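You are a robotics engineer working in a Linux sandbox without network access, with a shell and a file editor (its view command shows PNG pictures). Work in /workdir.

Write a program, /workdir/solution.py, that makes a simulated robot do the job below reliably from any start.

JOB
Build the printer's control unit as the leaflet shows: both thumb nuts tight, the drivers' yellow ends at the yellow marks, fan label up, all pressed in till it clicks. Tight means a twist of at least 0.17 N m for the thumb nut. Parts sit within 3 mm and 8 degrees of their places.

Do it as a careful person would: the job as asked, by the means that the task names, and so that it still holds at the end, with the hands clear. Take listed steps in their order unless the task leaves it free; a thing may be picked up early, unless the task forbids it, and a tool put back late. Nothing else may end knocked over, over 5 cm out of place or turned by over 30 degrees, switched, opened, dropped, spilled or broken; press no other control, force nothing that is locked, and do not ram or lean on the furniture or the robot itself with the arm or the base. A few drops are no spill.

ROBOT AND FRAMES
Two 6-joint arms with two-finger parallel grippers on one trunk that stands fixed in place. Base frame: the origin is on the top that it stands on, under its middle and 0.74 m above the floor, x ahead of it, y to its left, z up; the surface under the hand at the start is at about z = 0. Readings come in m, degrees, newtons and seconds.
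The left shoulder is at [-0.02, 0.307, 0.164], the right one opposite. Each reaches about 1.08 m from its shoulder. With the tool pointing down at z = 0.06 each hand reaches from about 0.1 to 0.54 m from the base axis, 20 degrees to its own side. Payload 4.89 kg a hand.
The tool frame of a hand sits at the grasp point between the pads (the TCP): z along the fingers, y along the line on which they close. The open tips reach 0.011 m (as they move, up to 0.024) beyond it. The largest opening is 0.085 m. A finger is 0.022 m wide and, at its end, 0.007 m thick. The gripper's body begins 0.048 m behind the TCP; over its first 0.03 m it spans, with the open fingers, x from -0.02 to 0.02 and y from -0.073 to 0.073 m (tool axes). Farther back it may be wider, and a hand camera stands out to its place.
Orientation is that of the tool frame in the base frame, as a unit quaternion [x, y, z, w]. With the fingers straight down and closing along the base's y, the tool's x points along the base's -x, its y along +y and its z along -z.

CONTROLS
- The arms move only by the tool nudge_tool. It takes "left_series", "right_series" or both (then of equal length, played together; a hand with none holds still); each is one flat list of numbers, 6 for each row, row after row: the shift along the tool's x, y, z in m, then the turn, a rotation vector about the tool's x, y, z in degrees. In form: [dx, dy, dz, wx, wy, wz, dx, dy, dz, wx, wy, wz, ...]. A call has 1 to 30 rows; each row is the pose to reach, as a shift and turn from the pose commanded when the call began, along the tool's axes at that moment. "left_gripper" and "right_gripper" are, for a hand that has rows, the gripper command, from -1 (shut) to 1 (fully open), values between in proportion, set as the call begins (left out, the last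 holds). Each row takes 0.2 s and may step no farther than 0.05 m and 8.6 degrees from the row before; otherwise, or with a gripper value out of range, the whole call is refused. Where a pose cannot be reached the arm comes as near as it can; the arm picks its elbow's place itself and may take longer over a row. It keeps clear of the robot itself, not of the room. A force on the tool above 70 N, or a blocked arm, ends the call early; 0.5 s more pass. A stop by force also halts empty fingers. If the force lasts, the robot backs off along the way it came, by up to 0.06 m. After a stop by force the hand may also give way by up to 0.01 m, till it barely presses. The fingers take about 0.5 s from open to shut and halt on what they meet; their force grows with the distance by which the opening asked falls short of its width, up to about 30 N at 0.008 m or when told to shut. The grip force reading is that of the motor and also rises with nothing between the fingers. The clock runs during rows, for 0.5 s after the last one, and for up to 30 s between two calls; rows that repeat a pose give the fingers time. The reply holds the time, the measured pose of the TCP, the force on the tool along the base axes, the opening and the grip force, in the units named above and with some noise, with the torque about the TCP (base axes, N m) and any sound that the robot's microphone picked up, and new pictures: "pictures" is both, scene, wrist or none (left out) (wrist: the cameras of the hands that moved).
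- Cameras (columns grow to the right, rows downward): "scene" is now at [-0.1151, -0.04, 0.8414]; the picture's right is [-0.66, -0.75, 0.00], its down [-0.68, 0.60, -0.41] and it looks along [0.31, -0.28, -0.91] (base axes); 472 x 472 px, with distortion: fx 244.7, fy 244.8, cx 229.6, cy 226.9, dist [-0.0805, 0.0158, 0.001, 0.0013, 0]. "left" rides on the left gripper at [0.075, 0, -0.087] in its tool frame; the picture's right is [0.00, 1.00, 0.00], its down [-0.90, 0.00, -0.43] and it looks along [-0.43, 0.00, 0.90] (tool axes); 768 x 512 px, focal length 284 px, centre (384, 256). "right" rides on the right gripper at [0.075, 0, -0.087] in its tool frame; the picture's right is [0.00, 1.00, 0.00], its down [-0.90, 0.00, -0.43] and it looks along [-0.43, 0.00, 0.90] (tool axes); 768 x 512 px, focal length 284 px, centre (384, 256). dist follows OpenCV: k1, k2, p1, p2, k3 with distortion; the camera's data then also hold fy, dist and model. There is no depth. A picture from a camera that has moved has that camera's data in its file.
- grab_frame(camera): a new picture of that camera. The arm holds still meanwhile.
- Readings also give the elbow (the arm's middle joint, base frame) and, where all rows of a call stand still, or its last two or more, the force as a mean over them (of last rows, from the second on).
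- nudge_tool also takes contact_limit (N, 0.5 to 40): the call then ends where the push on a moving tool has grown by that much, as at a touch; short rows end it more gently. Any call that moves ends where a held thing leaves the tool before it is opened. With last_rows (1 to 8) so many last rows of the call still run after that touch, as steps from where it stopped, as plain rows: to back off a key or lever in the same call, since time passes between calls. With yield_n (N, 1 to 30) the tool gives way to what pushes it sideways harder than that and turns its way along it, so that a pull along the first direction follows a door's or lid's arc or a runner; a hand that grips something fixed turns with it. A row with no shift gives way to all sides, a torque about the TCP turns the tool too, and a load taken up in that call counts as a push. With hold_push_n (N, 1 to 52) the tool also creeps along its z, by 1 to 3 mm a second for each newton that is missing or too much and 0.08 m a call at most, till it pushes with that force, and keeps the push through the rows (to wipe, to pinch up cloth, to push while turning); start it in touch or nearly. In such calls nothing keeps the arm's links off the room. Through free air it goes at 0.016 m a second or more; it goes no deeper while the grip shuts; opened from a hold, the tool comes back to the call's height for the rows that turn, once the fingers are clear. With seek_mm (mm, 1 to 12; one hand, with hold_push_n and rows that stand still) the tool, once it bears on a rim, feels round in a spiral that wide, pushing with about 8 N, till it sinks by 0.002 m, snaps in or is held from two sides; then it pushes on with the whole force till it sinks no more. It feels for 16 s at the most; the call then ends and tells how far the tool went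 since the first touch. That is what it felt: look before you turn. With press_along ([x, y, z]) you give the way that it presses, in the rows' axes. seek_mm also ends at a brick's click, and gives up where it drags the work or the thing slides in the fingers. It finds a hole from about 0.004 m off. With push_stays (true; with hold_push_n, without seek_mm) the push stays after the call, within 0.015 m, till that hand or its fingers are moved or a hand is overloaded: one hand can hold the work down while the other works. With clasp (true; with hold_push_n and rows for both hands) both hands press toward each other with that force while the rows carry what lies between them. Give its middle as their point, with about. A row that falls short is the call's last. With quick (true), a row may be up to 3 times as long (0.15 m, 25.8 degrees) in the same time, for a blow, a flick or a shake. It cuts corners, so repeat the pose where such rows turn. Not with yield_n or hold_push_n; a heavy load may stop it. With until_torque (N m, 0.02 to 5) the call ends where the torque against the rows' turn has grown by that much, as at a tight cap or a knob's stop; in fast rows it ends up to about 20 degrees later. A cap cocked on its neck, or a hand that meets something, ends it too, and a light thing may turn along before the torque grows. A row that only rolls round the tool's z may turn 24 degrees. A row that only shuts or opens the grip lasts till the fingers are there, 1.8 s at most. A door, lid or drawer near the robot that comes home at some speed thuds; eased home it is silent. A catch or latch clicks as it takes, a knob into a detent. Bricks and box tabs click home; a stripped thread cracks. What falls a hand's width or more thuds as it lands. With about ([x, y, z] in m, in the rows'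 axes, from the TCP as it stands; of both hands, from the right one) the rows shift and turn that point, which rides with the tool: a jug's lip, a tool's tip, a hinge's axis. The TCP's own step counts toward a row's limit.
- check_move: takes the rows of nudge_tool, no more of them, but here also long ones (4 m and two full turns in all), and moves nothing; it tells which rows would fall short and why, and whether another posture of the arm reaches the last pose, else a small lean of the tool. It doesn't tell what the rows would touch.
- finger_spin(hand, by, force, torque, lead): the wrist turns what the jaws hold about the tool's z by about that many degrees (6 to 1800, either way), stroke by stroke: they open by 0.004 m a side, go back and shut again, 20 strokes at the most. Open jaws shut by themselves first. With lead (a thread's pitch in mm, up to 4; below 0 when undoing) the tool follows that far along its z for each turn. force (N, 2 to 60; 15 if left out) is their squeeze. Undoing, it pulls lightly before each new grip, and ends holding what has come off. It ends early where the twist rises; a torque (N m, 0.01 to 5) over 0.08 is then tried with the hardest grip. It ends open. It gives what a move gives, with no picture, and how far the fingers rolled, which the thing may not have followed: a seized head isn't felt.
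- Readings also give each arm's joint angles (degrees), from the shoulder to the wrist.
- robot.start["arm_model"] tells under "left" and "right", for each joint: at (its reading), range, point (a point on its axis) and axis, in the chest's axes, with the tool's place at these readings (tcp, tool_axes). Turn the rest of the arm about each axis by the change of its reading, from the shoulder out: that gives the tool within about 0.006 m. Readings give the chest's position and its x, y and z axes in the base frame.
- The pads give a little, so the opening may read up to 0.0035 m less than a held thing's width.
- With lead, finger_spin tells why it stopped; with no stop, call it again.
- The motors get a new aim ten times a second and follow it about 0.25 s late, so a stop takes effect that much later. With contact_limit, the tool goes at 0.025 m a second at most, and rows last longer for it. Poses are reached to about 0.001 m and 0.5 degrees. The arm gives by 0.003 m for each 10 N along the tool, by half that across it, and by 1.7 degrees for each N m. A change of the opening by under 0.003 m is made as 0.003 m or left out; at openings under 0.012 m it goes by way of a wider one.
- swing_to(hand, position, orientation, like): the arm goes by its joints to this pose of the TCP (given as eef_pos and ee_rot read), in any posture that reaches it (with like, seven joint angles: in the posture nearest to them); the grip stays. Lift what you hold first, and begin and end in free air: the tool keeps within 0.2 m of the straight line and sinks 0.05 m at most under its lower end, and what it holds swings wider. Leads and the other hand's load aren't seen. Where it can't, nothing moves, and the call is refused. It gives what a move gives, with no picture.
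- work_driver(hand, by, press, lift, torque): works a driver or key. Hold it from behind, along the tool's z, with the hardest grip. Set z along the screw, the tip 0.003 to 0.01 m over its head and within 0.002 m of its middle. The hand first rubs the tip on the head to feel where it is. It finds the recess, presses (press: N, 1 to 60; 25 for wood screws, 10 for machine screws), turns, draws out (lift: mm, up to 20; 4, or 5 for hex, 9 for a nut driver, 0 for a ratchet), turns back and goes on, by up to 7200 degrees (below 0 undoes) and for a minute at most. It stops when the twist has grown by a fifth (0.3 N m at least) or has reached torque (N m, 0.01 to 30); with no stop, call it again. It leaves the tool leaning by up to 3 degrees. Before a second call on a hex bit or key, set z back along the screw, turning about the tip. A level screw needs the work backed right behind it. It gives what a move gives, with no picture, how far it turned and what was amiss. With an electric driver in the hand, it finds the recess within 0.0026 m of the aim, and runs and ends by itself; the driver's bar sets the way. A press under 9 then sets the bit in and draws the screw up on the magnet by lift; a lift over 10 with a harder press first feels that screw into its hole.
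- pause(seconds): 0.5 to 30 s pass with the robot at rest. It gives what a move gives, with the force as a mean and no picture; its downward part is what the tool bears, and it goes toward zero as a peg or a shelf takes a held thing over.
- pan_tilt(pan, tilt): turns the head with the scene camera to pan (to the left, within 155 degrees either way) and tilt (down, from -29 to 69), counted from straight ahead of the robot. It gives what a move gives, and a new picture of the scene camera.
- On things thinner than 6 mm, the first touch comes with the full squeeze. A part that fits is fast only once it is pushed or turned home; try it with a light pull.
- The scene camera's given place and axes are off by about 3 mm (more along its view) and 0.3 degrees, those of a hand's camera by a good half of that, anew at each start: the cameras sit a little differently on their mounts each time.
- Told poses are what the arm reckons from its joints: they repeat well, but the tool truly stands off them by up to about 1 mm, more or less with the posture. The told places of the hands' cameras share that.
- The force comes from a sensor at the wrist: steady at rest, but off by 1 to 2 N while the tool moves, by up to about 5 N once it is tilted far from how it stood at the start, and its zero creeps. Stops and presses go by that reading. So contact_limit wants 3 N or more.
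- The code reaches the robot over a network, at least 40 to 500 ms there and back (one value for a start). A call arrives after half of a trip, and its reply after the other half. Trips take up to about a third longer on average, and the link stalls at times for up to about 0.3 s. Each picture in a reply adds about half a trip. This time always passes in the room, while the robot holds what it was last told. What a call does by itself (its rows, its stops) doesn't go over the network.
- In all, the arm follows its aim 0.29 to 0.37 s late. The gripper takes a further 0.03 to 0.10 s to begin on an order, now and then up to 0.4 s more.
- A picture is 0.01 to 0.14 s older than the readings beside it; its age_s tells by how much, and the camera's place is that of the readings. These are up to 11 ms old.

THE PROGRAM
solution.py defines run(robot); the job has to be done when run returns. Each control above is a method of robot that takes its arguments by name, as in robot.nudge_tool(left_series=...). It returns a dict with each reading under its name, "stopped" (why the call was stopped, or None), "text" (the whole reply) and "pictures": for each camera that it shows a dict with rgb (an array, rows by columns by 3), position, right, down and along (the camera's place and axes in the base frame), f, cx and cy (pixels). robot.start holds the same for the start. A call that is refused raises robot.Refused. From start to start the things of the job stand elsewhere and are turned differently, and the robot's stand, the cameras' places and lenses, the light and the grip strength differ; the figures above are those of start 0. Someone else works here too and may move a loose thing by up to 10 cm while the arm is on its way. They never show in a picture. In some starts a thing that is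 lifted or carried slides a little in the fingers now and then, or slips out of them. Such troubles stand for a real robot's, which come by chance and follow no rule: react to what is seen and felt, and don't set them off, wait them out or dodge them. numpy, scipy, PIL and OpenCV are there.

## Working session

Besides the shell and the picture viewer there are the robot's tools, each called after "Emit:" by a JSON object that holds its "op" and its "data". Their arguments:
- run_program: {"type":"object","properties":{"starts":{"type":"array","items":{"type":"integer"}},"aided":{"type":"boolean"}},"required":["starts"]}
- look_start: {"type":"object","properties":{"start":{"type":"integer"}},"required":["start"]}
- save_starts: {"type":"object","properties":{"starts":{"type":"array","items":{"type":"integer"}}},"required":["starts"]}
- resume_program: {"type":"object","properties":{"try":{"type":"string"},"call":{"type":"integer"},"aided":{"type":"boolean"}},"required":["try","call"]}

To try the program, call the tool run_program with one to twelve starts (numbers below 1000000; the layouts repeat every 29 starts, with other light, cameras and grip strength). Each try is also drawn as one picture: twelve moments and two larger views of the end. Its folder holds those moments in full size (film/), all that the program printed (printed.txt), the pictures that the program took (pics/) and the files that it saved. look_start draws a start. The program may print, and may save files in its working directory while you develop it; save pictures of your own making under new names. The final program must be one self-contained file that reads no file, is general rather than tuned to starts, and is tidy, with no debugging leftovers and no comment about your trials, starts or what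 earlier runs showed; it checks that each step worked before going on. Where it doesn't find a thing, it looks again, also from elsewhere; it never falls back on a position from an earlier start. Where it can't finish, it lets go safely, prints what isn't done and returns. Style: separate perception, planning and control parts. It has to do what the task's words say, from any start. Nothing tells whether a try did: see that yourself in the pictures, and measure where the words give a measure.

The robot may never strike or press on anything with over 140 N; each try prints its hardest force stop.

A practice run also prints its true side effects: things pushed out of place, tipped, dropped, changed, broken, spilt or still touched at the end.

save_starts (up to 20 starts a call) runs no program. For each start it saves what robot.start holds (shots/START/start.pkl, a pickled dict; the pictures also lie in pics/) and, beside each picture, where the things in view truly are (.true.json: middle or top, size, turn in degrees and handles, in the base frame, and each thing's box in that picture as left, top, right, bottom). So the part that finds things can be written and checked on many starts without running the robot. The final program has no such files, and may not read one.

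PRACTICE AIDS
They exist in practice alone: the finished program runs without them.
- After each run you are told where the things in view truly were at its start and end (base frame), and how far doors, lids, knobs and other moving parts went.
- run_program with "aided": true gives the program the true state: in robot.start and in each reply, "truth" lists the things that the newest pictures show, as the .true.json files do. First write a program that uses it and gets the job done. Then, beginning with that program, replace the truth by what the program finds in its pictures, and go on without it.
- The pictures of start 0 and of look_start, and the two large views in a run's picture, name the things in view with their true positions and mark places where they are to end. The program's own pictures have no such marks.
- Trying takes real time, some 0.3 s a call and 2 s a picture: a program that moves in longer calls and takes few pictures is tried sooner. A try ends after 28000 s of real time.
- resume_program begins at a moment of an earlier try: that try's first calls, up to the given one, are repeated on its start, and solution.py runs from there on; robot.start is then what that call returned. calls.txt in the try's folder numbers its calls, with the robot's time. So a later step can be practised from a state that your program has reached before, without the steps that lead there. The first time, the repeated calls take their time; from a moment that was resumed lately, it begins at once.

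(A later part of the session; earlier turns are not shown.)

```bash
cd /workdir; cat src/80_job.py src/40_scene.py src/38_survey.py src/32_camera.py
```

```text
# =============================================================================
# The job: the leaflet's steps, one after the other
# =============================================================================

class Task:
    """One step of the leaflet. After any trouble it looks the table over anew and tries again."""
    ATTEMPTS, TRANSFERS = 8, 9

    def __init__(self, cell, step):
        self.cell, self.scene, self.step, self.kind = cell, cell.scene, step, step.kind
        self.failures, self.is_fast = Counter(), False

    def carry_out(self):
        """Tells whether the part is in its place and fast."""
        for attempt in range(self.ATTEMPTS):
            try:
                if attempt or self.scene.unit is None:
                    self.cell.free_hands()
                    self.cell.survey()
                for _ in range(self.TRANSFERS):
                    if self.step in self.scene.done:
                        self.secure()
                        return True
                    self.move_on()
            except Trouble as trouble:
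                print(f'{self.kind.name}: {trouble}')
        return False

    def plan(self):
        """The planner and transfer for some part of the kind, and what the part is bound for."""
        stand = next(self.cell.things_like(STAND), None) if self.kind in FUSES else None
        for thing in self.cell.things_like(self.kind):
            base, offsets = (stand, HOLDERS) if stand and not thing.raised else (self.scene.unit, [self.step.seat])
            planner = TransferPlanner(self.cell.arms, self.scene, thing, [base.seat(offset) for offset in offsets])
            shunned = [key for key, count in self.failures.items() if count > 1]
            transfer = planner.next_transfer(shunned) or (planner.next_transfer() if shunned else None)
            if transfer:
                return planner, transfer, base
        raise Trouble(f'no {self.kind.name} is in sight and within reach')

    def move_on(self):
        """Pick the part up and put it on the table, in the fuse stand or in its seat."""
        planner, transfer, base = self.plan()
        offset = inverse(base.frame) @ transfer.target
        self.failures[transfer.key] += 1
        if self.cell.pick(planner, transfer):
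            if not transfer.final:
                self.cell.set_down(transfer.target)
            elif base is self.scene.unit:
                self.seat_part(offset)
            else:
                self.cell.insert(base, offset)
                self.cell.let_go(SIDE_ROOM)
                self.scene.loose.append(Thing(self.kind, base.seat(offset), raised=True))
        self.failures[transfer.key] -= 1

    def seat_part(self, offset):
        cell, hold, arm = self.cell, self.cell.hold, self.cell.hold.arm
        short = cell.insert(self.scene.unit, offset)
        if self.kind is BOARD:
            arm.press([8])
            self.is_fast = True
        elif self.kind is not NUT and not short:
            arm.press([14, 24, 34, 44])
            if not arm.clicked and not hold.is_walled():
                raise Trouble(f'the {self.kind.name} is not in its opening')
        self.scene.tick_off(self.step)
        if self.kind is NUT:
            cell.hold = None
            self.is_fast = arm.spin(NUT_TORQUE, NUT_LEAD)
            arm.line(backed_off(arm.aim, NUT))
        else:
            self.is_fast |= arm.clicked
            cell.let_go(RELEASE_ROOM)

    def secure(self):
        """Make sure that a part in its seat is fast: a nut tight and down, any other part pressed home."""
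        if self.is_fast and self.kind is not NUT:
            return
        arm, tool = self.cell.bear_on(self.step)
        if tool is None:
            self.scene.take_back()
            raise Trouble(f'the {self.kind.name} is not in its seat')
        if self.kind is not NUT:
            arm.clicked = False
            arm.press([24, 36, 48])
            self.is_fast = True
        height = arm.tool[2, 3] - tool[2, 3]
        arm.line(shifted(tool, UP * 20 * MM))
        if (arm.clicked and self.kind is not NUT) or (self.is_fast and height < 2 * MM):
            return
        self.is_fast = False
        if self.kind is not NUT:
            self.scene.take_back()
            raise Trouble(f'the {self.kind.name} does not go home')
        arm.grip(34 * MM)
        arm.reach(shifted(tool, UP * (height + NUT.fit.floor - NUT.fit.top - 1.5 * MM)))
        self.is_fast = arm.spin(NUT_TORQUE, NUT_LEAD)
        raise Trouble('the thumb nut has to be checked again')


def run(robot):
    cell = Cell(robot)
    undone = list(itertools.dropwhile(lambda step: Task(cell, step).carry_out(), LEAFLET))
    try:
        cell.free_hands()
    except Trouble as trouble:
        print(f'The hands may not be clear: {trouble}')
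    print('Not done: ' + ', '.join(step.kind.name for step in undone) if undone else 'The control unit is built.')


class Thing:
    """Something at a known pose; a raised thing lies on another, not on the table."""

    def __init__(self, kind, frame, raised=False):
        self.kind, self.frame, self.raised = kind, frame, raised

    @property
    def centre(self):
        return apply(self.frame, self.kind.shape.centre)

    def seat(self, offset):
        """A level place on the thing."""
        seat = self.frame @ offset
        return flat_pose(*seat[:3, 3], yaw_of(seat))

    def relocate(self, colourings, reach, trust):
        """Find the thing near where it is thought to be; returns the best sighting, convincing or not."""
        best = sight(self.kind, colourings, self.frame)
        if self.raised:
            best = best._replace(bareness=0.7)
        else:
            other = search(self.kind, colourings, self.centre * (1, 1, 0), reach)
            best = other if other.worth > best.worth + trust else best
        if best.is_convincing:
            self.frame = self.kind.nearest_twin(best.frame, self.frame)
        return best

    def refit(self, picture):
        """Fit the unit or the stand closely; tells whether it is still about where it was."""
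        def fitted(shape, guess, reductions):
            frame, likeness = fit_pose(shape, [picture], guess, ON_SUPPORT, reductions, 5)
            return likeness - 0.006 * (frame[2, 3] / MM) ** 2, frame

        kind, level = self.kind, flat_pose(*self.frame[:2, 3], 0, yaw_of(self.frame))
        fits = [fitted(kind.marks, level, (2, 1))]
        if fits[0][0] < 0.62:
            fits.append(fitted(kind.marks, level, (4, 2, 1)))
            fits.append(fitted(kind.marks, fitted(kind.shape, level, (4, 2))[1], (2, 1)))
        quality, frame = max(fits, key=lambda fit: fit[0])
        if quality > 0.42:
            self.frame = frame
        return quality > 0.42


class Scene:
    """What is known of the table: the unit as far as it is built, loose things and clutter."""

    def __init__(self, arm_bases):
        self.arm_bases, self.survey, self.clutter = arm_bases, None, unsurveyed_heights()
        self.unit, self.done, self.loose, self.guesses = None, [], [], {}

    def remap(self, pictures):
        """Start anew from pictures of the whole table; tells whether the chassis is in them."""
        survey, kind = Survey([Colouring(picture) for picture in pictures], self.arm_bases), unit_kind(self.done)
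        views = survey.views(kind, self.unit.centre) if self.unit else None
        sightings = itertools.chain([sight(kind, views, self.unit.frame)] if views else [], survey.sightings(kind))
        found = next((sighting for sighting in sightings if sighting.worth > 1.55), None)
        if found is None:
            return False
        self.survey, self.unit, self.loose, self.guesses = survey, Thing(kind, found.frame), [], {}
        self.explain(self.unit)
        for kind in (BOARD, BRIDGE, STAND):
            found = None if any(step.kind is kind for step in self.done) else next(survey.sightings(kind), None)
            if found and found.worth > 1.9:
                self.add(Thing(kind, found.frame))
        return True

    def suspects(self, kind):
        """Things that may be of a kind and haven't been looked at closely yet."""
        if kind not in self.guesses:
            self.guesses[kind] = self.survey.sightings(kind)
        for guess in self.guesses[kind]:
            yield Thing(kind, guess.frame)
        for stand, holder in itertools.product(self.known(STAND), HOLDERS * (kind in FUSES)):
            yield Thing(kind, stand.seat(holder), raised=True)

    def known(self, kind):
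        return [thing for thing in self.loose if thing.kind is kind]

    def add(self, thing):
        self.loose.append(thing)
        self.explain(thing)

    def explain(self, thing):
        self.survey.explain([thing])
        self.clutter = self.survey.heights()

    def learn(self, picture):
        colouring = Colouring(picture)
        self.survey.carve(colouring)
        self.clutter = self.survey.heights()
        return colouring

    def tick_off(self, step):
        self.done.append(step)
        self.unit.kind = unit_kind(self.done)

    def take_back(self):
        self.done.pop()
        self.unit.kind = unit_kind(self.done)

    def terrain(self, without=None):
        things = self.loose + [self.unit] * (self.unit is not None)
        return Terrain(self.clutter, [thing for thing in things if thing is not without])


def fit_in_hand(kind, picture, tool, expected, up):
    """How a part sits in the tool frame, or None if that can't be seen.

    The picture tells little about its distance from the camera. That follows from the height at which
    it was picked up (`up` is in the tool frame), unless it has slid.
    """
    def fitted(guess, turns):
        twists = freedoms(tool[:3, :3], (1.5, 0.5, 1.5), (0, turns, 0))
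        frame, likeness = fit_pose(kind.marks, [picture], tool @ guess, twists, (2, 1))
        return likeness, inverse(tool) @ frame

    centre = apply(expected, kind.shape.centre)
    ray = unit(centre - (inverse(tool) @ picture.eye)[:3, 3])
    likeness, frame = fitted(expected, 0)
    starts = [frame] + [twisted(expected, np.append(-up * drop * MM, (0, tilt * DEG, 0)), centre)
                        for drop, tilt in ((4, 0), (8, 0), (0, 14), (0, -14)) if likeness < 0.6]
    free_likeness, free_frame = max((fitted(start, 5) for start in starts), key=lambda fit: fit[0])
    shift = frame[:3, 3] - expected[:3, 3]
    if free_likeness < 0.4:
        return None
    if free_likeness > likeness + 0.08 or np.linalg.norm(np.cross(shift, ray)) > 2 * MM:
        return free_frame
    doubt, noise = np.eye(3) - 0.75 * np.outer(up, up), 0.04 * np.eye(3) + 6 * np.outer(ray, ray)
    return shifted(expected, doubt @ np.linalg.solve(doubt + noise, shift))


# =============================================================================
# Perception: a map of the table and of the parts on it
# =============================================================================

MAP_LOW, MAP_CELL, MAP_SHAPE = np.array([-0.3, -1.2]), 4 * MM, (290, 480)
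MAP_POINTS = MAP_LOW + (np.moveaxis(np.indices(MAP_SHAPE), 0, -1) + 0.5) * MAP_CELL
WORK_LOW, WORK_HIGH = np.array([-0.02, -1.0]), np.array([0.72, 0.5])
LEVELS = np.array([0, 7, 14, 22, 32, 45, 60, 80, 100, 130, 160, 200, 240, 280]) * MM
OVERHANG, WALL_HEIGHT, LEAFLET_SLOPE = 3, 1.0, 2.1


def inside_work_area(points, margin=0.0):
    return np.all((points[..., :2] > WORK_LOW + margin) & (points[..., :2] < WORK_HIGH - margin), -1)


def unsurveyed_heights():
    """Heights to keep above before anything is seen: low things, then leaflets, then the wall."""
    return np.float32(np.interp(MAP_POINTS[..., 0], (0.48, 0.66, 0.685, 0.69), (0.07, 0.27, 0.27, WALL_HEIGHT)))


def onto_map(picture, image, z):
    """An image of a picture's size, as it falls on the map at height z; zero outside the view."""
    cells = np.array([[0, MAP_CELL, MAP_POINTS[0, 0, 0]], [MAP_CELL, 0, MAP_POINTS[0, 0, 1]], [0, 0, z], [0, 0, 1]])
    local = inverse(picture.eye)[:3] @ cells
    lens = np.array([[picture.focal, 0, picture.centre[0]], [0, picture.focal, picture.centre[1]], [0, 0, 1]])
    warped = cv2.warpPerspective(image, lens @ local, MAP_SHAPE[::-1], flags=cv2.INTER_NEAREST | cv2.WARP_INVERSE_MAP)
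    in_front = local[2, 0] * np.arange(MAP_SHAPE[1]) > 0.02 - local[2, 2] - local[2, 1] * np.arange(MAP_SHAPE[0])[:, None]
    return warped * in_front


def at_all_levels(picture, mask):
    return np.array([onto_map(picture, np.uint8(mask), z) for z in LEVELS]) > 0


def footprint(shape, frame, margin):
    cells = (apply(frame, shape.vertices)[:, :2] - MAP_POINTS[0, 0]) / MAP_CELL
    mask = cv2.fillConvexPoly(np.zeros(MAP_SHAPE, np.uint8), cv2.convexHull(np.int32(cells[:, ::-1] * 16)), 1, shift=4)
    return cv2.dilate(mask, disc(round(margin / MAP_CELL))) > 0


class Survey:
    """What pictures from several sides tell: space in front of bare table is free."""

    def __init__(self, colourings, arm_bases):
        self.colourings, self.stock = colourings, inside_work_area(MAP_POINTS)
        for base in arm_bases:
            self.stock &= np.linalg.norm(MAP_POINTS - base[:2], axis=2) > 90 * MM
        self.free = np.zeros((len(LEVELS), *MAP_SHAPE), bool)
        self.seen = np.zeros(MAP_SHAPE, bool)
        for colouring in colourings:
            self.carve(colouring)
        depths, bare = MAP_POINTS[:, 0, 0], self.free[0, :, inside_work_area(MAP_POINTS).any(0)].sum(0)
        ended = (depths > 0.68) & (bare <= 0.6 * np.interp(0.66, depths, bare))
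        self.wall = depths[ended].min(initial=0.76)

    def carve(self, colouring):
        self.free |= at_all_levels(colouring.picture, colouring.bare())
        self.seen |= onto_map(colouring.picture, np.uint8(colouring.picture.usable), 0) > 0

    def explain(self, things):
        """Take known things off the map, with the space that only they hide."""
        hidden, other = np.zeros_like(self.free), np.zeros_like(self.free)
        for colouring in self.colourings:
            picture = colouring.picture
            covered = np.zeros_like(picture.usable)
            for thing in things:
                if picture.shows(apply(thing.frame, thing.kind.shape.vertices)).any():
                    covered |= picture.covered_by(thing.kind.shape, thing.frame, 5)
            hidden |= at_all_levels(picture, covered)
            other |= at_all_levels(picture, picture.usable & ~covered)
        self.free |= hidden & ~other
        for thing in things:
            self.free |= footprint(thing.kind.shape, thing.frame, 8 * MM)

    def is_taken(self, point, radius):
        return np.any(~self.free[1] & (np.linalg.norm(MAP_POINTS - point[:2], axis=2) < radius))

    def heights(self):
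        """How high unknown things may stand. The only tall ones are leaflets, which lean back."""
        taken = ~self.free
        taken[:OVERHANG] = np.logical_or.accumulate(taken[OVERHANG - 1::-1], 0)[::-1]
        heights = np.append(LEVELS, LEVELS[-1])[np.logical_and.accumulate(taken, 0).sum(0)]
        heights = np.where(self.seen, heights, np.minimum(heights, unsurveyed_heights()))
        heights = np.where(MAP_POINTS[..., 0] < 0.45, np.minimum(heights, 0.1), heights)
        heights[MAP_POINTS[..., 0] < WORK_LOW[0]] = 0
        heights = cv2.morphologyEx(np.float32(heights), cv2.MORPH_OPEN, np.ones((3, 3)))
        heights = np.maximum(heights, cv2.morphologyEx(heights * (heights > 0.11), cv2.MORPH_CLOSE, disc(8)))
        depths = MAP_POINTS[..., 0] - np.maximum.accumulate(np.where(heights > 0, MAP_LOW[0], MAP_POINTS[..., 0]), 0)
        heights = np.float32(np.where(heights > 0.11, np.minimum(heights, 0.025 + LEAFLET_SLOPE * depths), heights))
        heights[MAP_POINTS[..., 0] > self.wall] = WALL_HEIGHT
        return heights

    def hints(self, kind):
        """The middles of the heaps that have a part's size; those first that have most of its
        colour and stand free."""
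        shares, views = np.zeros(MAP_SHAPE), np.full(MAP_SHAPE, 0.01)
        for colouring in self.colourings:
            picture, matches = colouring.picture, np.uint8(colouring.evidence(kind.colour) > 0)
            shares += onto_map(picture, matches[colouring.colours], LEVELS[1])
            views += onto_map(picture, np.uint8(picture.usable), LEVELS[1])
        taken = np.uint8(~self.free[:OVERHANG].all(0) & self.seen & self.stock)
        sizes, found = np.sort(kind.shape.high - kind.shape.low), []
        for neck in (2, 4, 6):
            labels, _ = ndimage.label(ndimage.binary_opening(taken, np.ones((neck, neck))))
            for cells in ndimage.value_indices(labels, ignore_value=0).values():
                centre, sides, _ = cv2.minAreaRect(np.float32(MAP_POINTS[cells]))
                share = np.mean(shares[cells] / views[cells])
                if (0.5 * sizes[2] < max(sides) + MAP_CELL < 1.15 * sizes[2] + 30 * MM and share > 0.03
                        and min(sides) < 1.15 * sizes[1] + 25 * MM
                        and all(np.linalg.norm(centre - place[:2]) > 0.4 * sizes[2] for _, place in found)):
                    heap = np.zeros(MAP_SHAPE, np.uint8)
                    heap[cells] = 1
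                    ring = cv2.dilate(heap, disc(4)) > cv2.dilate(heap, disc(2))
                    found.append((share * np.mean(self.free[:OVERHANG, ring]) ** 4, np.append(centre, 0)))
        return [place for _, place in sorted(found, key=lambda entry: -entry[0])]

    def views(self, kind, place):
        """The pictures that show a place best."""
        around = place + 0.7 * kind.shape.radius * np.vstack([np.eye(3)[:2], -np.eye(3)[:2], np.zeros(3)])
        worth = [colouring.picture.shows(around).mean() ** 2 / np.linalg.norm(colouring.picture.eye[:3, 3] - place)
                 for colouring in self.colourings]
        return [self.colourings[i] for i in np.argsort(worth)[::-1][:3] if worth[i] > 0.4 * max(worth)]

    def sightings(self, kind):
        """What may be things of a kind and is not yet explained: clear sightings as they turn up, then
        the doubtful ones, the best first."""
        reach, doubtful = np.clip(0.3 * kind.shape.radius, 7 * MM, 25 * MM), []
        for place in self.hints(kind)[:14]:
            if self.views(kind, place) and self.is_taken(place, kind.shape.radius / 2):
                sighting = search(kind, self.views(kind, place), place, reach, 2)
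                if sighting.worth > 1.85:
                    yield sighting
                elif sighting.worth > 1.1:
                    doubtful.append((sighting, place))
        for sighting, place in sorted(doubtful, key=lambda entry: -entry[0].worth)[:8]:
            if self.is_taken(place, kind.shape.radius / 2):
                yield sighting


def disc(radius):
    return cv2.getStructuringElement(cv2.MORPH_ELLIPSE, (2 * radius + 1, 2 * radius + 1))


class HandCamera:
    """Where a hand camera truly sits on its gripper, as told by the pads in its picture."""

    def __init__(self, picture, tool, gap):
        self.balance, told_mount = WhiteBalance(), inverse(tool) @ picture.eye
        picture.usable = ~picture.covered_by(linkage_shape(gap), tool @ SIDEWAYS, 0)
        twists = freedoms(tool[:3, :3], (2, 2, 2), (0, 0, 0))
        pads, self.likeness = fit_pose(pads_shape(gap), [picture], tool @ FACE_ON, twists, (3, 2, 1))
        self.error = inverse(picture.eye) @ (tool @ FACE_ON) @ inverse(pads) @ picture.eye
        self.mount = told_mount @ self.error

    def corrected(self, picture, tool, gap, spheres):
        """The picture with its camera's true place, and with the gripper and these spheres left out."""
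        picture.eye = picture.eye @ self.error
        picture.usable = ~(picture.covered_by(linkage_shape(gap), tool @ SIDEWAYS, 4)
                           | picture.covered_by(pads_shape(gap), tool @ FACE_ON, 2) | picture.behind(spheres))
        picture.balance = self.balance
        self.balance.learn(picture)
        return picture
```

```bash
cd /workdir; cat src/50_planning.py
```

```text
# =============================================================================
# Planning: free space, grasps, transfers and routes
# =============================================================================

class Terrain:
    """How high the things on the table stand, as maps that are grown by various radii."""
    FINE, STEP, LINK_BALL = MAP_CELL / 4, 0.1 * MM, ((6, 60), (10, 55), (13, 45), (15, 30))

    def __init__(self, clutter, things):
        clutter = np.uint16(clutter / self.STEP)
        drawn, tops = np.zeros(np.multiply(clutter.shape, 4), np.uint16), []
        for thing in things:
            for piece in thing.kind.shape.pieces:
                corners = apply(thing.frame, [(x, y, z) for z in (piece.z0, piece.z1) for x, y in piece.outline])
                tops.append((corners[:, 2].max() / self.STEP, (corners[:, :2] - MAP_LOW) / self.FINE - 0.5))
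        for top, cells in sorted(tops, key=lambda entry: entry[0]):
            cv2.fillConvexPoly(drawn, cv2.convexHull(np.int32(cells[:, ::-1] * 16)), float(top), shift=4)
        fine = np.maximum(drawn, cv2.resize(clutter, drawn.shape[::-1], interpolation=cv2.INTER_NEAREST))
        self.coarse = cv2.dilate(fine, np.ones((4, 4)), anchor=(0, 0))[::4, ::4].copy()
        self.maps = {'fingers': (cv2.dilate(fine, disc(1)), self.FINE), 'body': (cv2.dilate(fine, disc(4)), self.FINE),
                     'parts': (cv2.dilate(self.coarse, disc(4)), MAP_CELL),
                     'travel': (np.maximum(cv2.dilate(self.coarse, disc(5)), 40 * MM / self.STEP), MAP_CELL),
                     'links': (np.max([cv2.dilate(self.coarse, disc(cells)) + lift * MM / self.STEP
                                       for cells, lift in self.LINK_BALL], 0), MAP_CELL)}

    def room(self, points, layer):
        """How far the lowest of these points is above a map."""
        heights, cell = self.maps[layer]
        rows, columns = ((points[:, :2] - MAP_LOW) / cell).astype(int).T
        return float(np.min(points[:, 2] - self.STEP * heights.take(rows * heights.shape[1] + columns, mode='clip')))

    def room_at_work(self, tool, gap):
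        fingers, body = (apply(tool, points) for points in gripper_points(round(gap / MM)))
        return min(self.room(fingers, 'fingers') - 0.3 * MM, self.room(body, 'body') - 2.5 * MM)

    def has_room_for(self, points):
        """Whether a part with these points would lie on bare table."""
        return inside_work_area(points).all() and self.room(points * (1, 1, 0), 'parts') > -1 * MM

    def room_in_travel(self, tool, points):
        return self.room(apply(tool, points), 'travel') - 15 * MM

    def lifted(self, tool, points):
        """The pose, raised if these points of the tool are too low for travel."""
        return shifted(tool, UP * max(-self.room_in_travel(tool, points), 0))

    def room_for_links(self, spheres):
        return self.room(np.vstack(spheres[1:3])[:, :3], 'links')

    def free_spots(self, radius, near, count):
        """Places with bare table all round, spread out and the nearest to a point first."""
        room = ndimage.distance_transform_edt(self.coarse < 1 * MM / self.STEP) * MAP_CELL
        cells = np.argwhere(room > radius)
        points = MAP_LOW + (cells + 0.5) * MAP_CELL
        cost = np.linalg.norm(points - near, axis=1) - 4 * np.minimum(room[tuple(cells.T)], radius + 0.05)
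        cost[~inside_work_area(points, 0.05)] = np.inf
        spots = []
        while len(spots) < count and len(cost) and np.isfinite(cost.min()):
            spots.append(points[np.argmin(cost)])
            cost[np.linalg.norm(points - spots[-1], axis=1) < 0.085] = np.inf
        return spots


SIDE_WALL = 0.615
CAMERA_POST = np.array([(-0.09, 0, z, 0.085) for z in np.arange(0, 0.9, 0.06)])


def sphere_room(a, b):
    return np.min(np.linalg.norm(a[:, None, :3] - b[:, :3], axis=2) - a[:, 3:] - b[:, 3])


def clear_of_robot(spheres, other_arm):
    """Whether an arm keeps clear of itself, the camera post, the other arm and the side wall."""
    (trunk, _, wrist, hand), arm = spheres, np.vstack(spheres)
    return (np.max(arm[:, 1] + arm[:, 3]) < SIDE_WALL and sphere_room(trunk, np.vstack([wrist, hand])) > 0
            and sphere_room(arm, CAMERA_POST) > 0 and sphere_room(arm, other_arm) > 0)


Grasp = namedtuple('Grasp', 'frame width area rough', defaults=[False])
SIDE_ROOM, RELEASE_ROOM = 4 * MM, 2.5 * MM


def pad_position(kind, handle, approach, floors):
    """Fingertip positions, the best first, at which a pad covers much of a handle, keeps above
    the floors (up, level) and misses the rest of the part; with the area covered."""
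    axis, plane = handle.axis, [1 - handle.axis, 2]
    basis = np.array([approach[plane], (-approach[2], approach[plane[0]])])

    def grid(low, high, steps):
        return np.stack(np.meshgrid(*np.linspace(low, high, steps).T), -1).reshape(-1, 2)

    def covered(points, margin):
        along, across = np.moveaxis(np.float32(points @ basis.T) - np.float32(tips @ basis.T)[:, None], -1, 0)
        along, across = along - margin, np.abs(across) - PAD_WIDTH / 2 - margin
        return (along < 0) & (across < 0) & (along + across < -0.6 * PAD_CORNER)

    low, high = handle.low[plane], handle.high[plane]
    tips = grid(low - 10 * MM, high + 10 * MM, 56)
    for up, level in floors:
        tips = tips[tips @ up[plane] + np.min(pad_outline(0) @ basis @ up[plane]) > level]
    for piece in kind.shape.pieces:
        a, b = np.append(piece.outline.min(0), piece.z0), np.append(piece.outline.max(0), piece.z1)
        if any(a[axis] < end and b[axis] > start for start, end in (
                (handle.low[axis] - 15 * MM, handle.low[axis] - 0.3 * MM),
                (handle.high[axis] + 0.3 * MM, handle.high[axis] + 15 * MM))):
            tips = tips[~covered(grid(a[plane], b[plane], 9), 1 * MM).any(1)]
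    if not len(tips):
        return []
    area = covered(grid(low + (high - low) / 24, high - (high - low) / 24, 12), 0).mean(1) * np.prod(high - low)
    depth, offset = basis @ (tips - (low + high) / 2).T
    ample = min(np.prod(high - low), 3.5e-4)
    order = np.argsort(-1.2 * np.minimum(area / ample, 1) + 8 * depth + 12 * np.abs(offset))
    return [(tips[i], area[i]) for i in order[:150:3] if area[i] > min(30 * MM ** 2, 0.2 * ample)]


def pierces(shape, points):
    """Whether any of the points lies in or next to one of a shape's pieces."""
    low = np.array([(*piece.outline.min(0), piece.z0) for piece in shape.pieces]) - 2 * MM
    high = np.array([(*piece.outline.max(0), piece.z1) for piece in shape.pieces]) + 2 * MM
    near = points[np.all((points > low.min(0)) & (points < high.max(0)), 1)][:, None]
    return bool(np.any(np.all((near > low) & (near < high), 2)))


@functools.cache
def grasps_between(kind, source, target):
    """Grasps that suit a part on two floors, each given as (up in the part's frame, level)."""
    floors = [(np.array(up), level) for up, level in (source, target)]
    found = []
    for handle in kind.handles:
        closing = np.eye(3)[handle.axis]
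        first, second = (up for up, _ in floors)
        swing = np.arctan2(np.cross(first, second) @ closing, first @ second)
        if max(abs(first @ closing), abs(second @ closing)) > 0.05 or abs(swing) > 130 * DEG:
            continue
        tilts = (np.array([0, 20, -20, 35, -35]) * DEG if abs(swing) < 10 * DEG
                 else swing - np.sign(swing) * np.array([28, 35, 42, 49, 56]) * DEG)
        width = handle.high[handle.axis] - handle.low[handle.axis]
        body = gripper_points(round((width + 2 * SIDE_ROOM) / MM))[1]
        for tilt in tilts:
            approach = -turn(handle.axis, tilt) @ first
            positions = pad_position(kind, handle, approach, floors)
            for flip in (1, -1):
                for position, area in positions:
                    tip = (handle.low + handle.high) / 2
                    tip[[1 - handle.axis, 2]] = position
                    frame = pose(tip - approach * fingertip_reach(width), axes_from(approach, flip * closing))
                    points = apply(frame, body)
                    if all(np.min(points @ up) > level + 2 * MM for up, level in floors) and not pierces(kind.shape, points):
                        found.append(Grasp(frame, width, area))
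                        break
    if kind is NUT and found and floors[0][0][2] > 0.99:
        found = [grasp._replace(frame=twin @ grasp.frame) for grasp in found for twin in kind.twins[:6]]
    return found


def rough_grasps(thing, terrain):
    """Pinches from all sides, as deep as the terrain allows, for a part whose handles are out of reach."""
    middle = apply(thing.frame, thing.kind.shape.mass_centre)
    points = apply(thing.frame, edge_points(thing.kind.shape, 2 * MM))
    found = []
    for heading, tilt in itertools.product(np.arange(24) * 15 * DEG, np.array([0, 18, -18, 35, -35]) * DEG):
        tool = hand_pose(middle, heading, tilt)
        across = apply(inverse(tool), points)[:, 1]
        width, reach = np.ptp(across), fingertip_reach(min(np.ptp(across), FULL_GAP))
        if width > FULL_GAP - 2 * SIDE_ROOM:
            continue
        tool = tool @ pose((0, across.min() + width / 2, 5 * MM - reach))
        jaws = [(x, y, reach) for x in (-9 * MM, 0, 9 * MM) for y in np.linspace(-width / 2, width / 2, 12)]
        room = min(terrain.room_at_work(tool, width + 2 * SIDE_ROOM), terrain.room(apply(tool, jaws), 'fingers'))
        tool = shifted(tool, UP * max(1 * MM - room, 0))
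        local = apply(inverse(tool), points)
        pinched = local[(np.abs(local[:, 0]) < PAD_WIDTH / 2) & (local[:, 2] < reach)]
        area = cv2.contourArea(cv2.convexHull(np.float32(pinched[:, ::2] / MM))) * MM ** 2 if len(pinched) > 2 else 0
        if area > 25 * MM ** 2:
            askew = 1 - np.abs(tool[:3, 1] @ thing.frame[:3, :3]).max()
            found.append((3 * askew + 60 * MM ** 2 / area + 0.3 * abs(tilt),
                          Grasp(inverse(thing.frame) @ tool, width, area, True)))
    return [grasp for _, grasp in sorted(found, key=lambda entry: entry[0])]


def table_floor(kind, frame):
    """The floor that the table makes under a part, raised by a little room for the fingers."""
    up = kind.rest_of(frame)[2, :3]
    heights = kind.shape.vertices @ up
    return tuple(np.round(up, 4)), round(heights.min() + min(0.14 * np.ptp(heights), 1.5 * MM), 5)


def lean_of(tool):
    return np.arccos(np.clip(-tool[2, 2], -1, 1))


def backed_off(tool, kind):
    """The pose from which open fingers slide onto a part."""
    return tool @ pose((0, 0, -np.clip(kind.shape.radius, 30 * MM, 75 * MM)))


def lookout(tool, terrain):
    """A pose behind a grasp from which the hand camera looks down on the part."""
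    if tool[2, 0] < 0:
        tool = pose(tool[:3, 3], axes_from(-UP, tool[:3, 1]))
    return terrain.lifted(tool @ pose((0, 0, -40 * MM)), hand_points(FULL_GAP))


def allowed_shortfall(kind):
    """How far above its seat a part may be let go, to be pressed home from the top."""
    return 0 if kind in (BOARD, NUT) else kind.fit.travel - 3.5 * MM


class Transfer(namedtuple('Transfer', 'arm grasp target final cost')):
    @property
    def key(self):
        return self.arm.name, self.grasp.frame.round(2).tobytes(), self.final


class TransferPlanner:
    """Finds the next pick and place that brings a part nearer to one of some seats. A part that can't
    go there at once is set down in between: turned, stood up, or where the other arm reaches it."""
    HEADINGS = np.arange(12) * 30 * DEG

    def __init__(self, arms, scene, thing, seats):
        self.arms, self.thing, self.kind, self.seats = arms, thing, thing.kind, seats
        self.terrain, self.whole_terrain = scene.terrain(without=thing), scene.terrain()
        self.outline, self.known = edge_points(self.kind.shape, 12 * MM), {}
        radius = min(self.kind.shape.radius, 55 * MM) + 15 * MM
        self.spots = self.terrain.free_spots(radius, (2 * thing.centre[:2] + seats[0][:2, 3]) / 3, 14)

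    def room(self, arm, tool, gap):
        """The room under an arm that works at this pose; -inf where it can't get there from above."""
        key = arm.name, tool.round(5).tobytes(), gap
            self.known[key] = -np.inf
            low, high = (arm.chain.solve(shifted(tool, UP * lift), 6 * DEG) for lift in (0, 70 * MM))
            if low is not None and high is not None and np.abs(high - low).max() < 45 * DEG:
                room, spheres = self.terrain.room_at_work(tool, gap), arm.chain.spheres(low)
                if (room > -self.kind.fit.travel and self.terrain.room_for_links(spheres) > 0
                        and all(clear_of_robot(s, arm.other.parked) for s in (spheres, arm.chain.spheres(high)))):
                    self.known[key] = room

    def picks(self, source, floor):
        for grasp in grasps_between(self.kind, table_floor(self.kind, source), floor):
            for arm in self.arms:
                if self.room(arm, source @ grasp.frame, grasp.width + 2 * SIDE_ROOM) >= 0:
                    yield arm, grasp

    def strain(self, grasp, *places):
        """A cost for small contact areas and for leaning."""
        return 25 * MM ** 2 / grasp.area + 0.4 * max(lean_of(place @ grasp.frame) for place in places)

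    def into_seat(self, source):
        """Transfers into a seat, with the camera looking down on it. Only fuses can't stand first."""
        fit, found = self.kind.fit, []
        levels = (fit.floor, fit.top - 6.8 * MM) if source[2, 2] > 0.99 else (2 * MM,) * (self.kind in FUSES)
        picks = [pick for level in levels for pick in self.picks(source, ((0, 0, 1), level))]
        for (arm, grasp), seat, twin in itertools.product(picks, self.seats, self.kind.twins):
            tool = seat @ twin @ grasp.frame
            if tool[2, 0] < -0.01 or (self.kind is NUT and lean_of(tool) > 2 * DEG):
                continue
            short = max(0, *(-self.room(arm, tool, grasp.width + 2 * room) for room in (0, RELEASE_ROOM)))
            if short <= allowed_shortfall(self.kind):
                cost = self.strain(grasp, source, seat) + lean_of(tool) + 0.3 * (short > 0) + 50 * short
                found.append(Transfer(arm, grasp, seat @ twin, True, cost))
        return sorted(found, key=lambda transfer: transfer.cost)

    def fits(self, arm, grasp, target):
        return (self.room(arm, target @ grasp.frame, grasp.width + 2 * SIDE_ROOM) >= 0
                and self.terrain.has_room_for(apply(target, self.outline)))

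    def via_table(self, source, spots, stops):
        """Transfers to the table from which the seat takes at most `stops` more set-downs."""
        rests = {table_floor(self.kind, rest @ twin): rest @ twin
                 for rest in self.kind.firm_rests for twin in self.kind.twins[::-1]
                 if stops or rest[2, 2] > 0.99 or self.kind in FUSES}
        options = [(self.strain(grasp, source, rest), arm, grasp, rest)
                   for floor, rest in rests.items() for arm, grasp in self.picks(source, floor)]
        for spot in spots:
            found = []
            for (strain, arm, grasp, rest), heading in itertools.product(options, self.HEADINGS):
                target = flat_pose(*spot, 0, heading) @ rest
                if self.fits(arm, grasp, target):
                    cost = strain + self.cost_to_go(target, stops) + 0.1 * angle_between(source, target)
                    found.append(Transfer(arm, grasp, target, False, cost))
            yield from sorted((t for t in found if np.isfinite(t.cost)), key=lambda transfer: transfer.cost)[:8]

    def cost_to_go(self, source, stops):
        key = source.round(4).tobytes(), stops
            nearby = sorted(self.spots, key=lambda spot: np.linalg.norm(spot - source[:2, 3]))[:1]
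            onward = self.via_table(source, nearby, stops - 1) if stops else iter(self.into_seat(source))
            self.known[key] = getattr(next(onward, None), 'cost', np.inf)

    def open_places(self, arm, grasp):
        """Places where a hand can put the part down as it lies now."""
        as_it_lies = shifted(grounded(self.kind.shape, self.thing.frame[:3, :3]), UP * MM)
        places = (flat_pose(*spot, 0, heading) @ as_it_lies
                  for spot in self.spots for heading in sorted(wrap(self.HEADINGS), key=abs))
        return (place for place in places if self.fits(arm, grasp, place))

    def into_the_open(self, source):
        """Transfers that only get a part out of a tight place."""
        for grasp, arm in itertools.product(rough_grasps(self.thing, self.terrain), self.arms):
            if self.room(arm, source @ grasp.frame, grasp.width + 2 * SIDE_ROOM) >= 0:
                useful = (place for place in self.open_places(arm, grasp)
                          if any(np.isfinite(self.cost_to_go(self.kind.settled(place), stops)) for stops in (0, 1)))
                for place in itertools.islice(useful, 0, 7, 3):
                    yield Transfer(arm, grasp, place, False, 0)

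    def presses(self):
        """(arm, tool) with which the fingertips bear on top of the seated part."""
        fit, seat = self.kind.fit, self.seats[0]
        position = seat[:3, 3] + UP * (fit.top + fingertip_reach(fit.spread))
        for tilt, arm, heading in itertools.product((0, 12 * DEG), self.arms, np.arange(4) * 90 * DEG):
            tool = hand_pose(position, yaw_of(seat) + heading, tilt)
            if self.room(arm, tool, fit.spread) >= -1.5 * MM:
                yield arm, tool

    def is_passable(self, transfer):
        """Whether the arm has a way for each leg of a transfer."""
        arm, grasp, terrain = transfer.arm, transfer.grasp, self.whole_terrain
        pick, place = self.thing.frame @ grasp.frame, transfer.target @ grasp.frame
        view, empty = lookout(pick, terrain), hand_points(FULL_GAP)
        legs = ((backed_off(place, self.kind), arm.park_pose, empty), (arm.aim, view, empty),
                (view, backed_off(pick, self.kind), hand_points(grasp.width + 2 * SIDE_ROOM)),
                (pick, place, hand_points(grasp.width, apply(inverse(grasp.frame), self.outline))))
        return all(plan_route(arm.chain, start, goal, terrain, points, arm.other.parked) for start, goal, points in legs)

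    def next_transfer(self, shunned=()):
        """The transfer that needs the fewest set-downs, other than those with these keys; or None."""
        source = self.thing.frame
        transfers = itertools.chain(self.into_seat(source), self.via_table(source, self.spots, 0),
                                    self.via_table(source, self.spots[:8], 1), self.into_the_open(source))
        return next((option for option in transfers if option.key not in shunned and self.is_passable(option)), None)


def upper_envelope(values):
    """The lowest concave sequence that is nowhere under the values."""
    out = np.array(values, float)
    for i, j in itertools.combinations(range(len(out)), 2):
        out[i:j + 1] = np.maximum(out[i:j + 1], np.linspace(values[i], values[j], j - i + 1))
    return out


def plan_route(chain, start, goal, terrain, points, other_arm):
    """Tool poses from over the start to over the goal, straight or round the arm's base, and
    lifted where they have to be; or None. The points stand for the hand and what it holds."""
    def sweep(first, last, straight):
        count = int(np.max(np.abs(last - first) * (3, 3, 3, 2, 2, 1)) / (9 * DEG)) + 2
        tools = [chain.tool(q) for q in np.linspace(first, last, count)]
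        line = np.linspace(tools[0][:3, 3], tools[-1][:3, 3], count)
        return [pose(position, tool[:3, :3]) for position, tool in zip(line, tools)] if straight else tools

    def lift_for(tool):
        q = chain.solve(tool)
        links = terrain.room_for_links(chain.spheres(q)) - 10 * MM if q is not None else 0
        return max(-terrain.room_in_travel(tool, points), -links, 0)

    def lifted(tools):
        lifts = upper_envelope([lift_for(tool) for tool in tools])
        tools = [shifted(tool, UP * lift) for tool, lift in zip(tools, lifts)]
        joints = [chain.solve(tool) for tool in tools]
        if any(q is None for q in joints) or np.abs(np.diff(joints, axis=0)).max() > 30 * DEG:
            return None
        return tools if all(clear_of_robot(chain.spheres(q), other_arm) for q in joints[1:-1]) else None

    first, last = (chain.solve(shifted(tool, UP * lift_for(tool))) for tool in (start, goal))
    if first is None or last is None:
        return None
    middle = (first + last) / 2
    detours = [np.array([heading, lift * DEG, elbow * DEG, (lift + elbow) * DEG, 90 * DEG, middle[5]])
               for lift, elbow in ((-5, 115), (-15, 110), (5, 95), (-5, 85)) for heading in (middle[0], 0)]
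    routes = itertools.chain(
        (sweep(first, last, straight) for straight in (True, False)),
        (sweep(first, detour, straight) + sweep(detour, last, straight)[1:]
         for detour in detours for straight in (True, False)))
    return next(filter(None, map(lifted, routes)), None)


def hand_points(gap, load=None):
    points = np.vstack(gripper_points(round(gap / MM)))[::3]
    return points if load is None else np.vstack([points, load])


def hand_pose(position, heading, tilt=0.0):
    """The fingers pointing down; at heading 0 the camera is on the robot's side."""
    return pose(position, turn(2, heading) @ np.diag([-1.0, 1, -1]) @ turn(1, tilt))


SURVEY_VIEWS = [(name, hand_pose((x, y, 0.3), heading * DEG, tilt * DEG)) for name, x, y, heading, tilt in (
    ('left', 0.5, 0.0, 0, 0), ('left', 0.2, 0.0, 0, 0), ('left', 0.3, 0.1, -90, 20), ('left', 0.5, 0.2, 45, 20),
    ('right', 0.4, -0.2, 45, 20), ('right', 0.4, -0.5, -45, 20), ('right', 0.4, -0.7, -45, 20),
    ('right', 0.5, -0.8, 45, 20), ('right', 0.3, -0.9, -90, 20))]


def views_of(point, reach, arms, terrain, avoid=None):
    """(arm, tool) from which a camera sees a point from about this far above, the handiest first.
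    With `avoid`, the camera keeps away from that position."""
    options = []
    for arm, heading, tilt, slant in itertools.product(arms, np.arange(12) * 30 * DEG, (0, 25, -25), (12, 28)):
        tool = hand_pose((0, 0, 0), heading, tilt * DEG)
        ray = tool[:3, :3] @ turn(1, -slant * DEG)[:, 2]
        tool = shifted(tool, point - reach * ray - apply(tool, arm.camera.mount[:3, 3]))
        q = arm.chain.solve(tool, 8 * DEG)
        if q is not None and (avoid is None or np.linalg.norm(point - reach * ray - avoid) > 0.4 * reach):
            lift = max(-terrain.room_in_travel(tool, hand_points(FULL_GAP)), 0)
            cost = 2 * np.arccos(-ray[2]) + 0.01 * abs(tilt) + 25 * lift + 0.3 * np.abs(q - arm.joints).max()
            options.append((cost + 0.5 * (not arm.other.is_parked()), arm, shifted(tool, UP * lift)))
    for _, arm, tool in sorted(options, key=lambda option: option[0]):
        q = arm.chain.solve(tool, 8 * DEG)
        if q is not None and terrain.room_for_links(arm.chain.spheres(q)) > 0:
            if clear_of_robot(arm.chain.spheres(q), arm.other.parked):
                yield arm, tool
```

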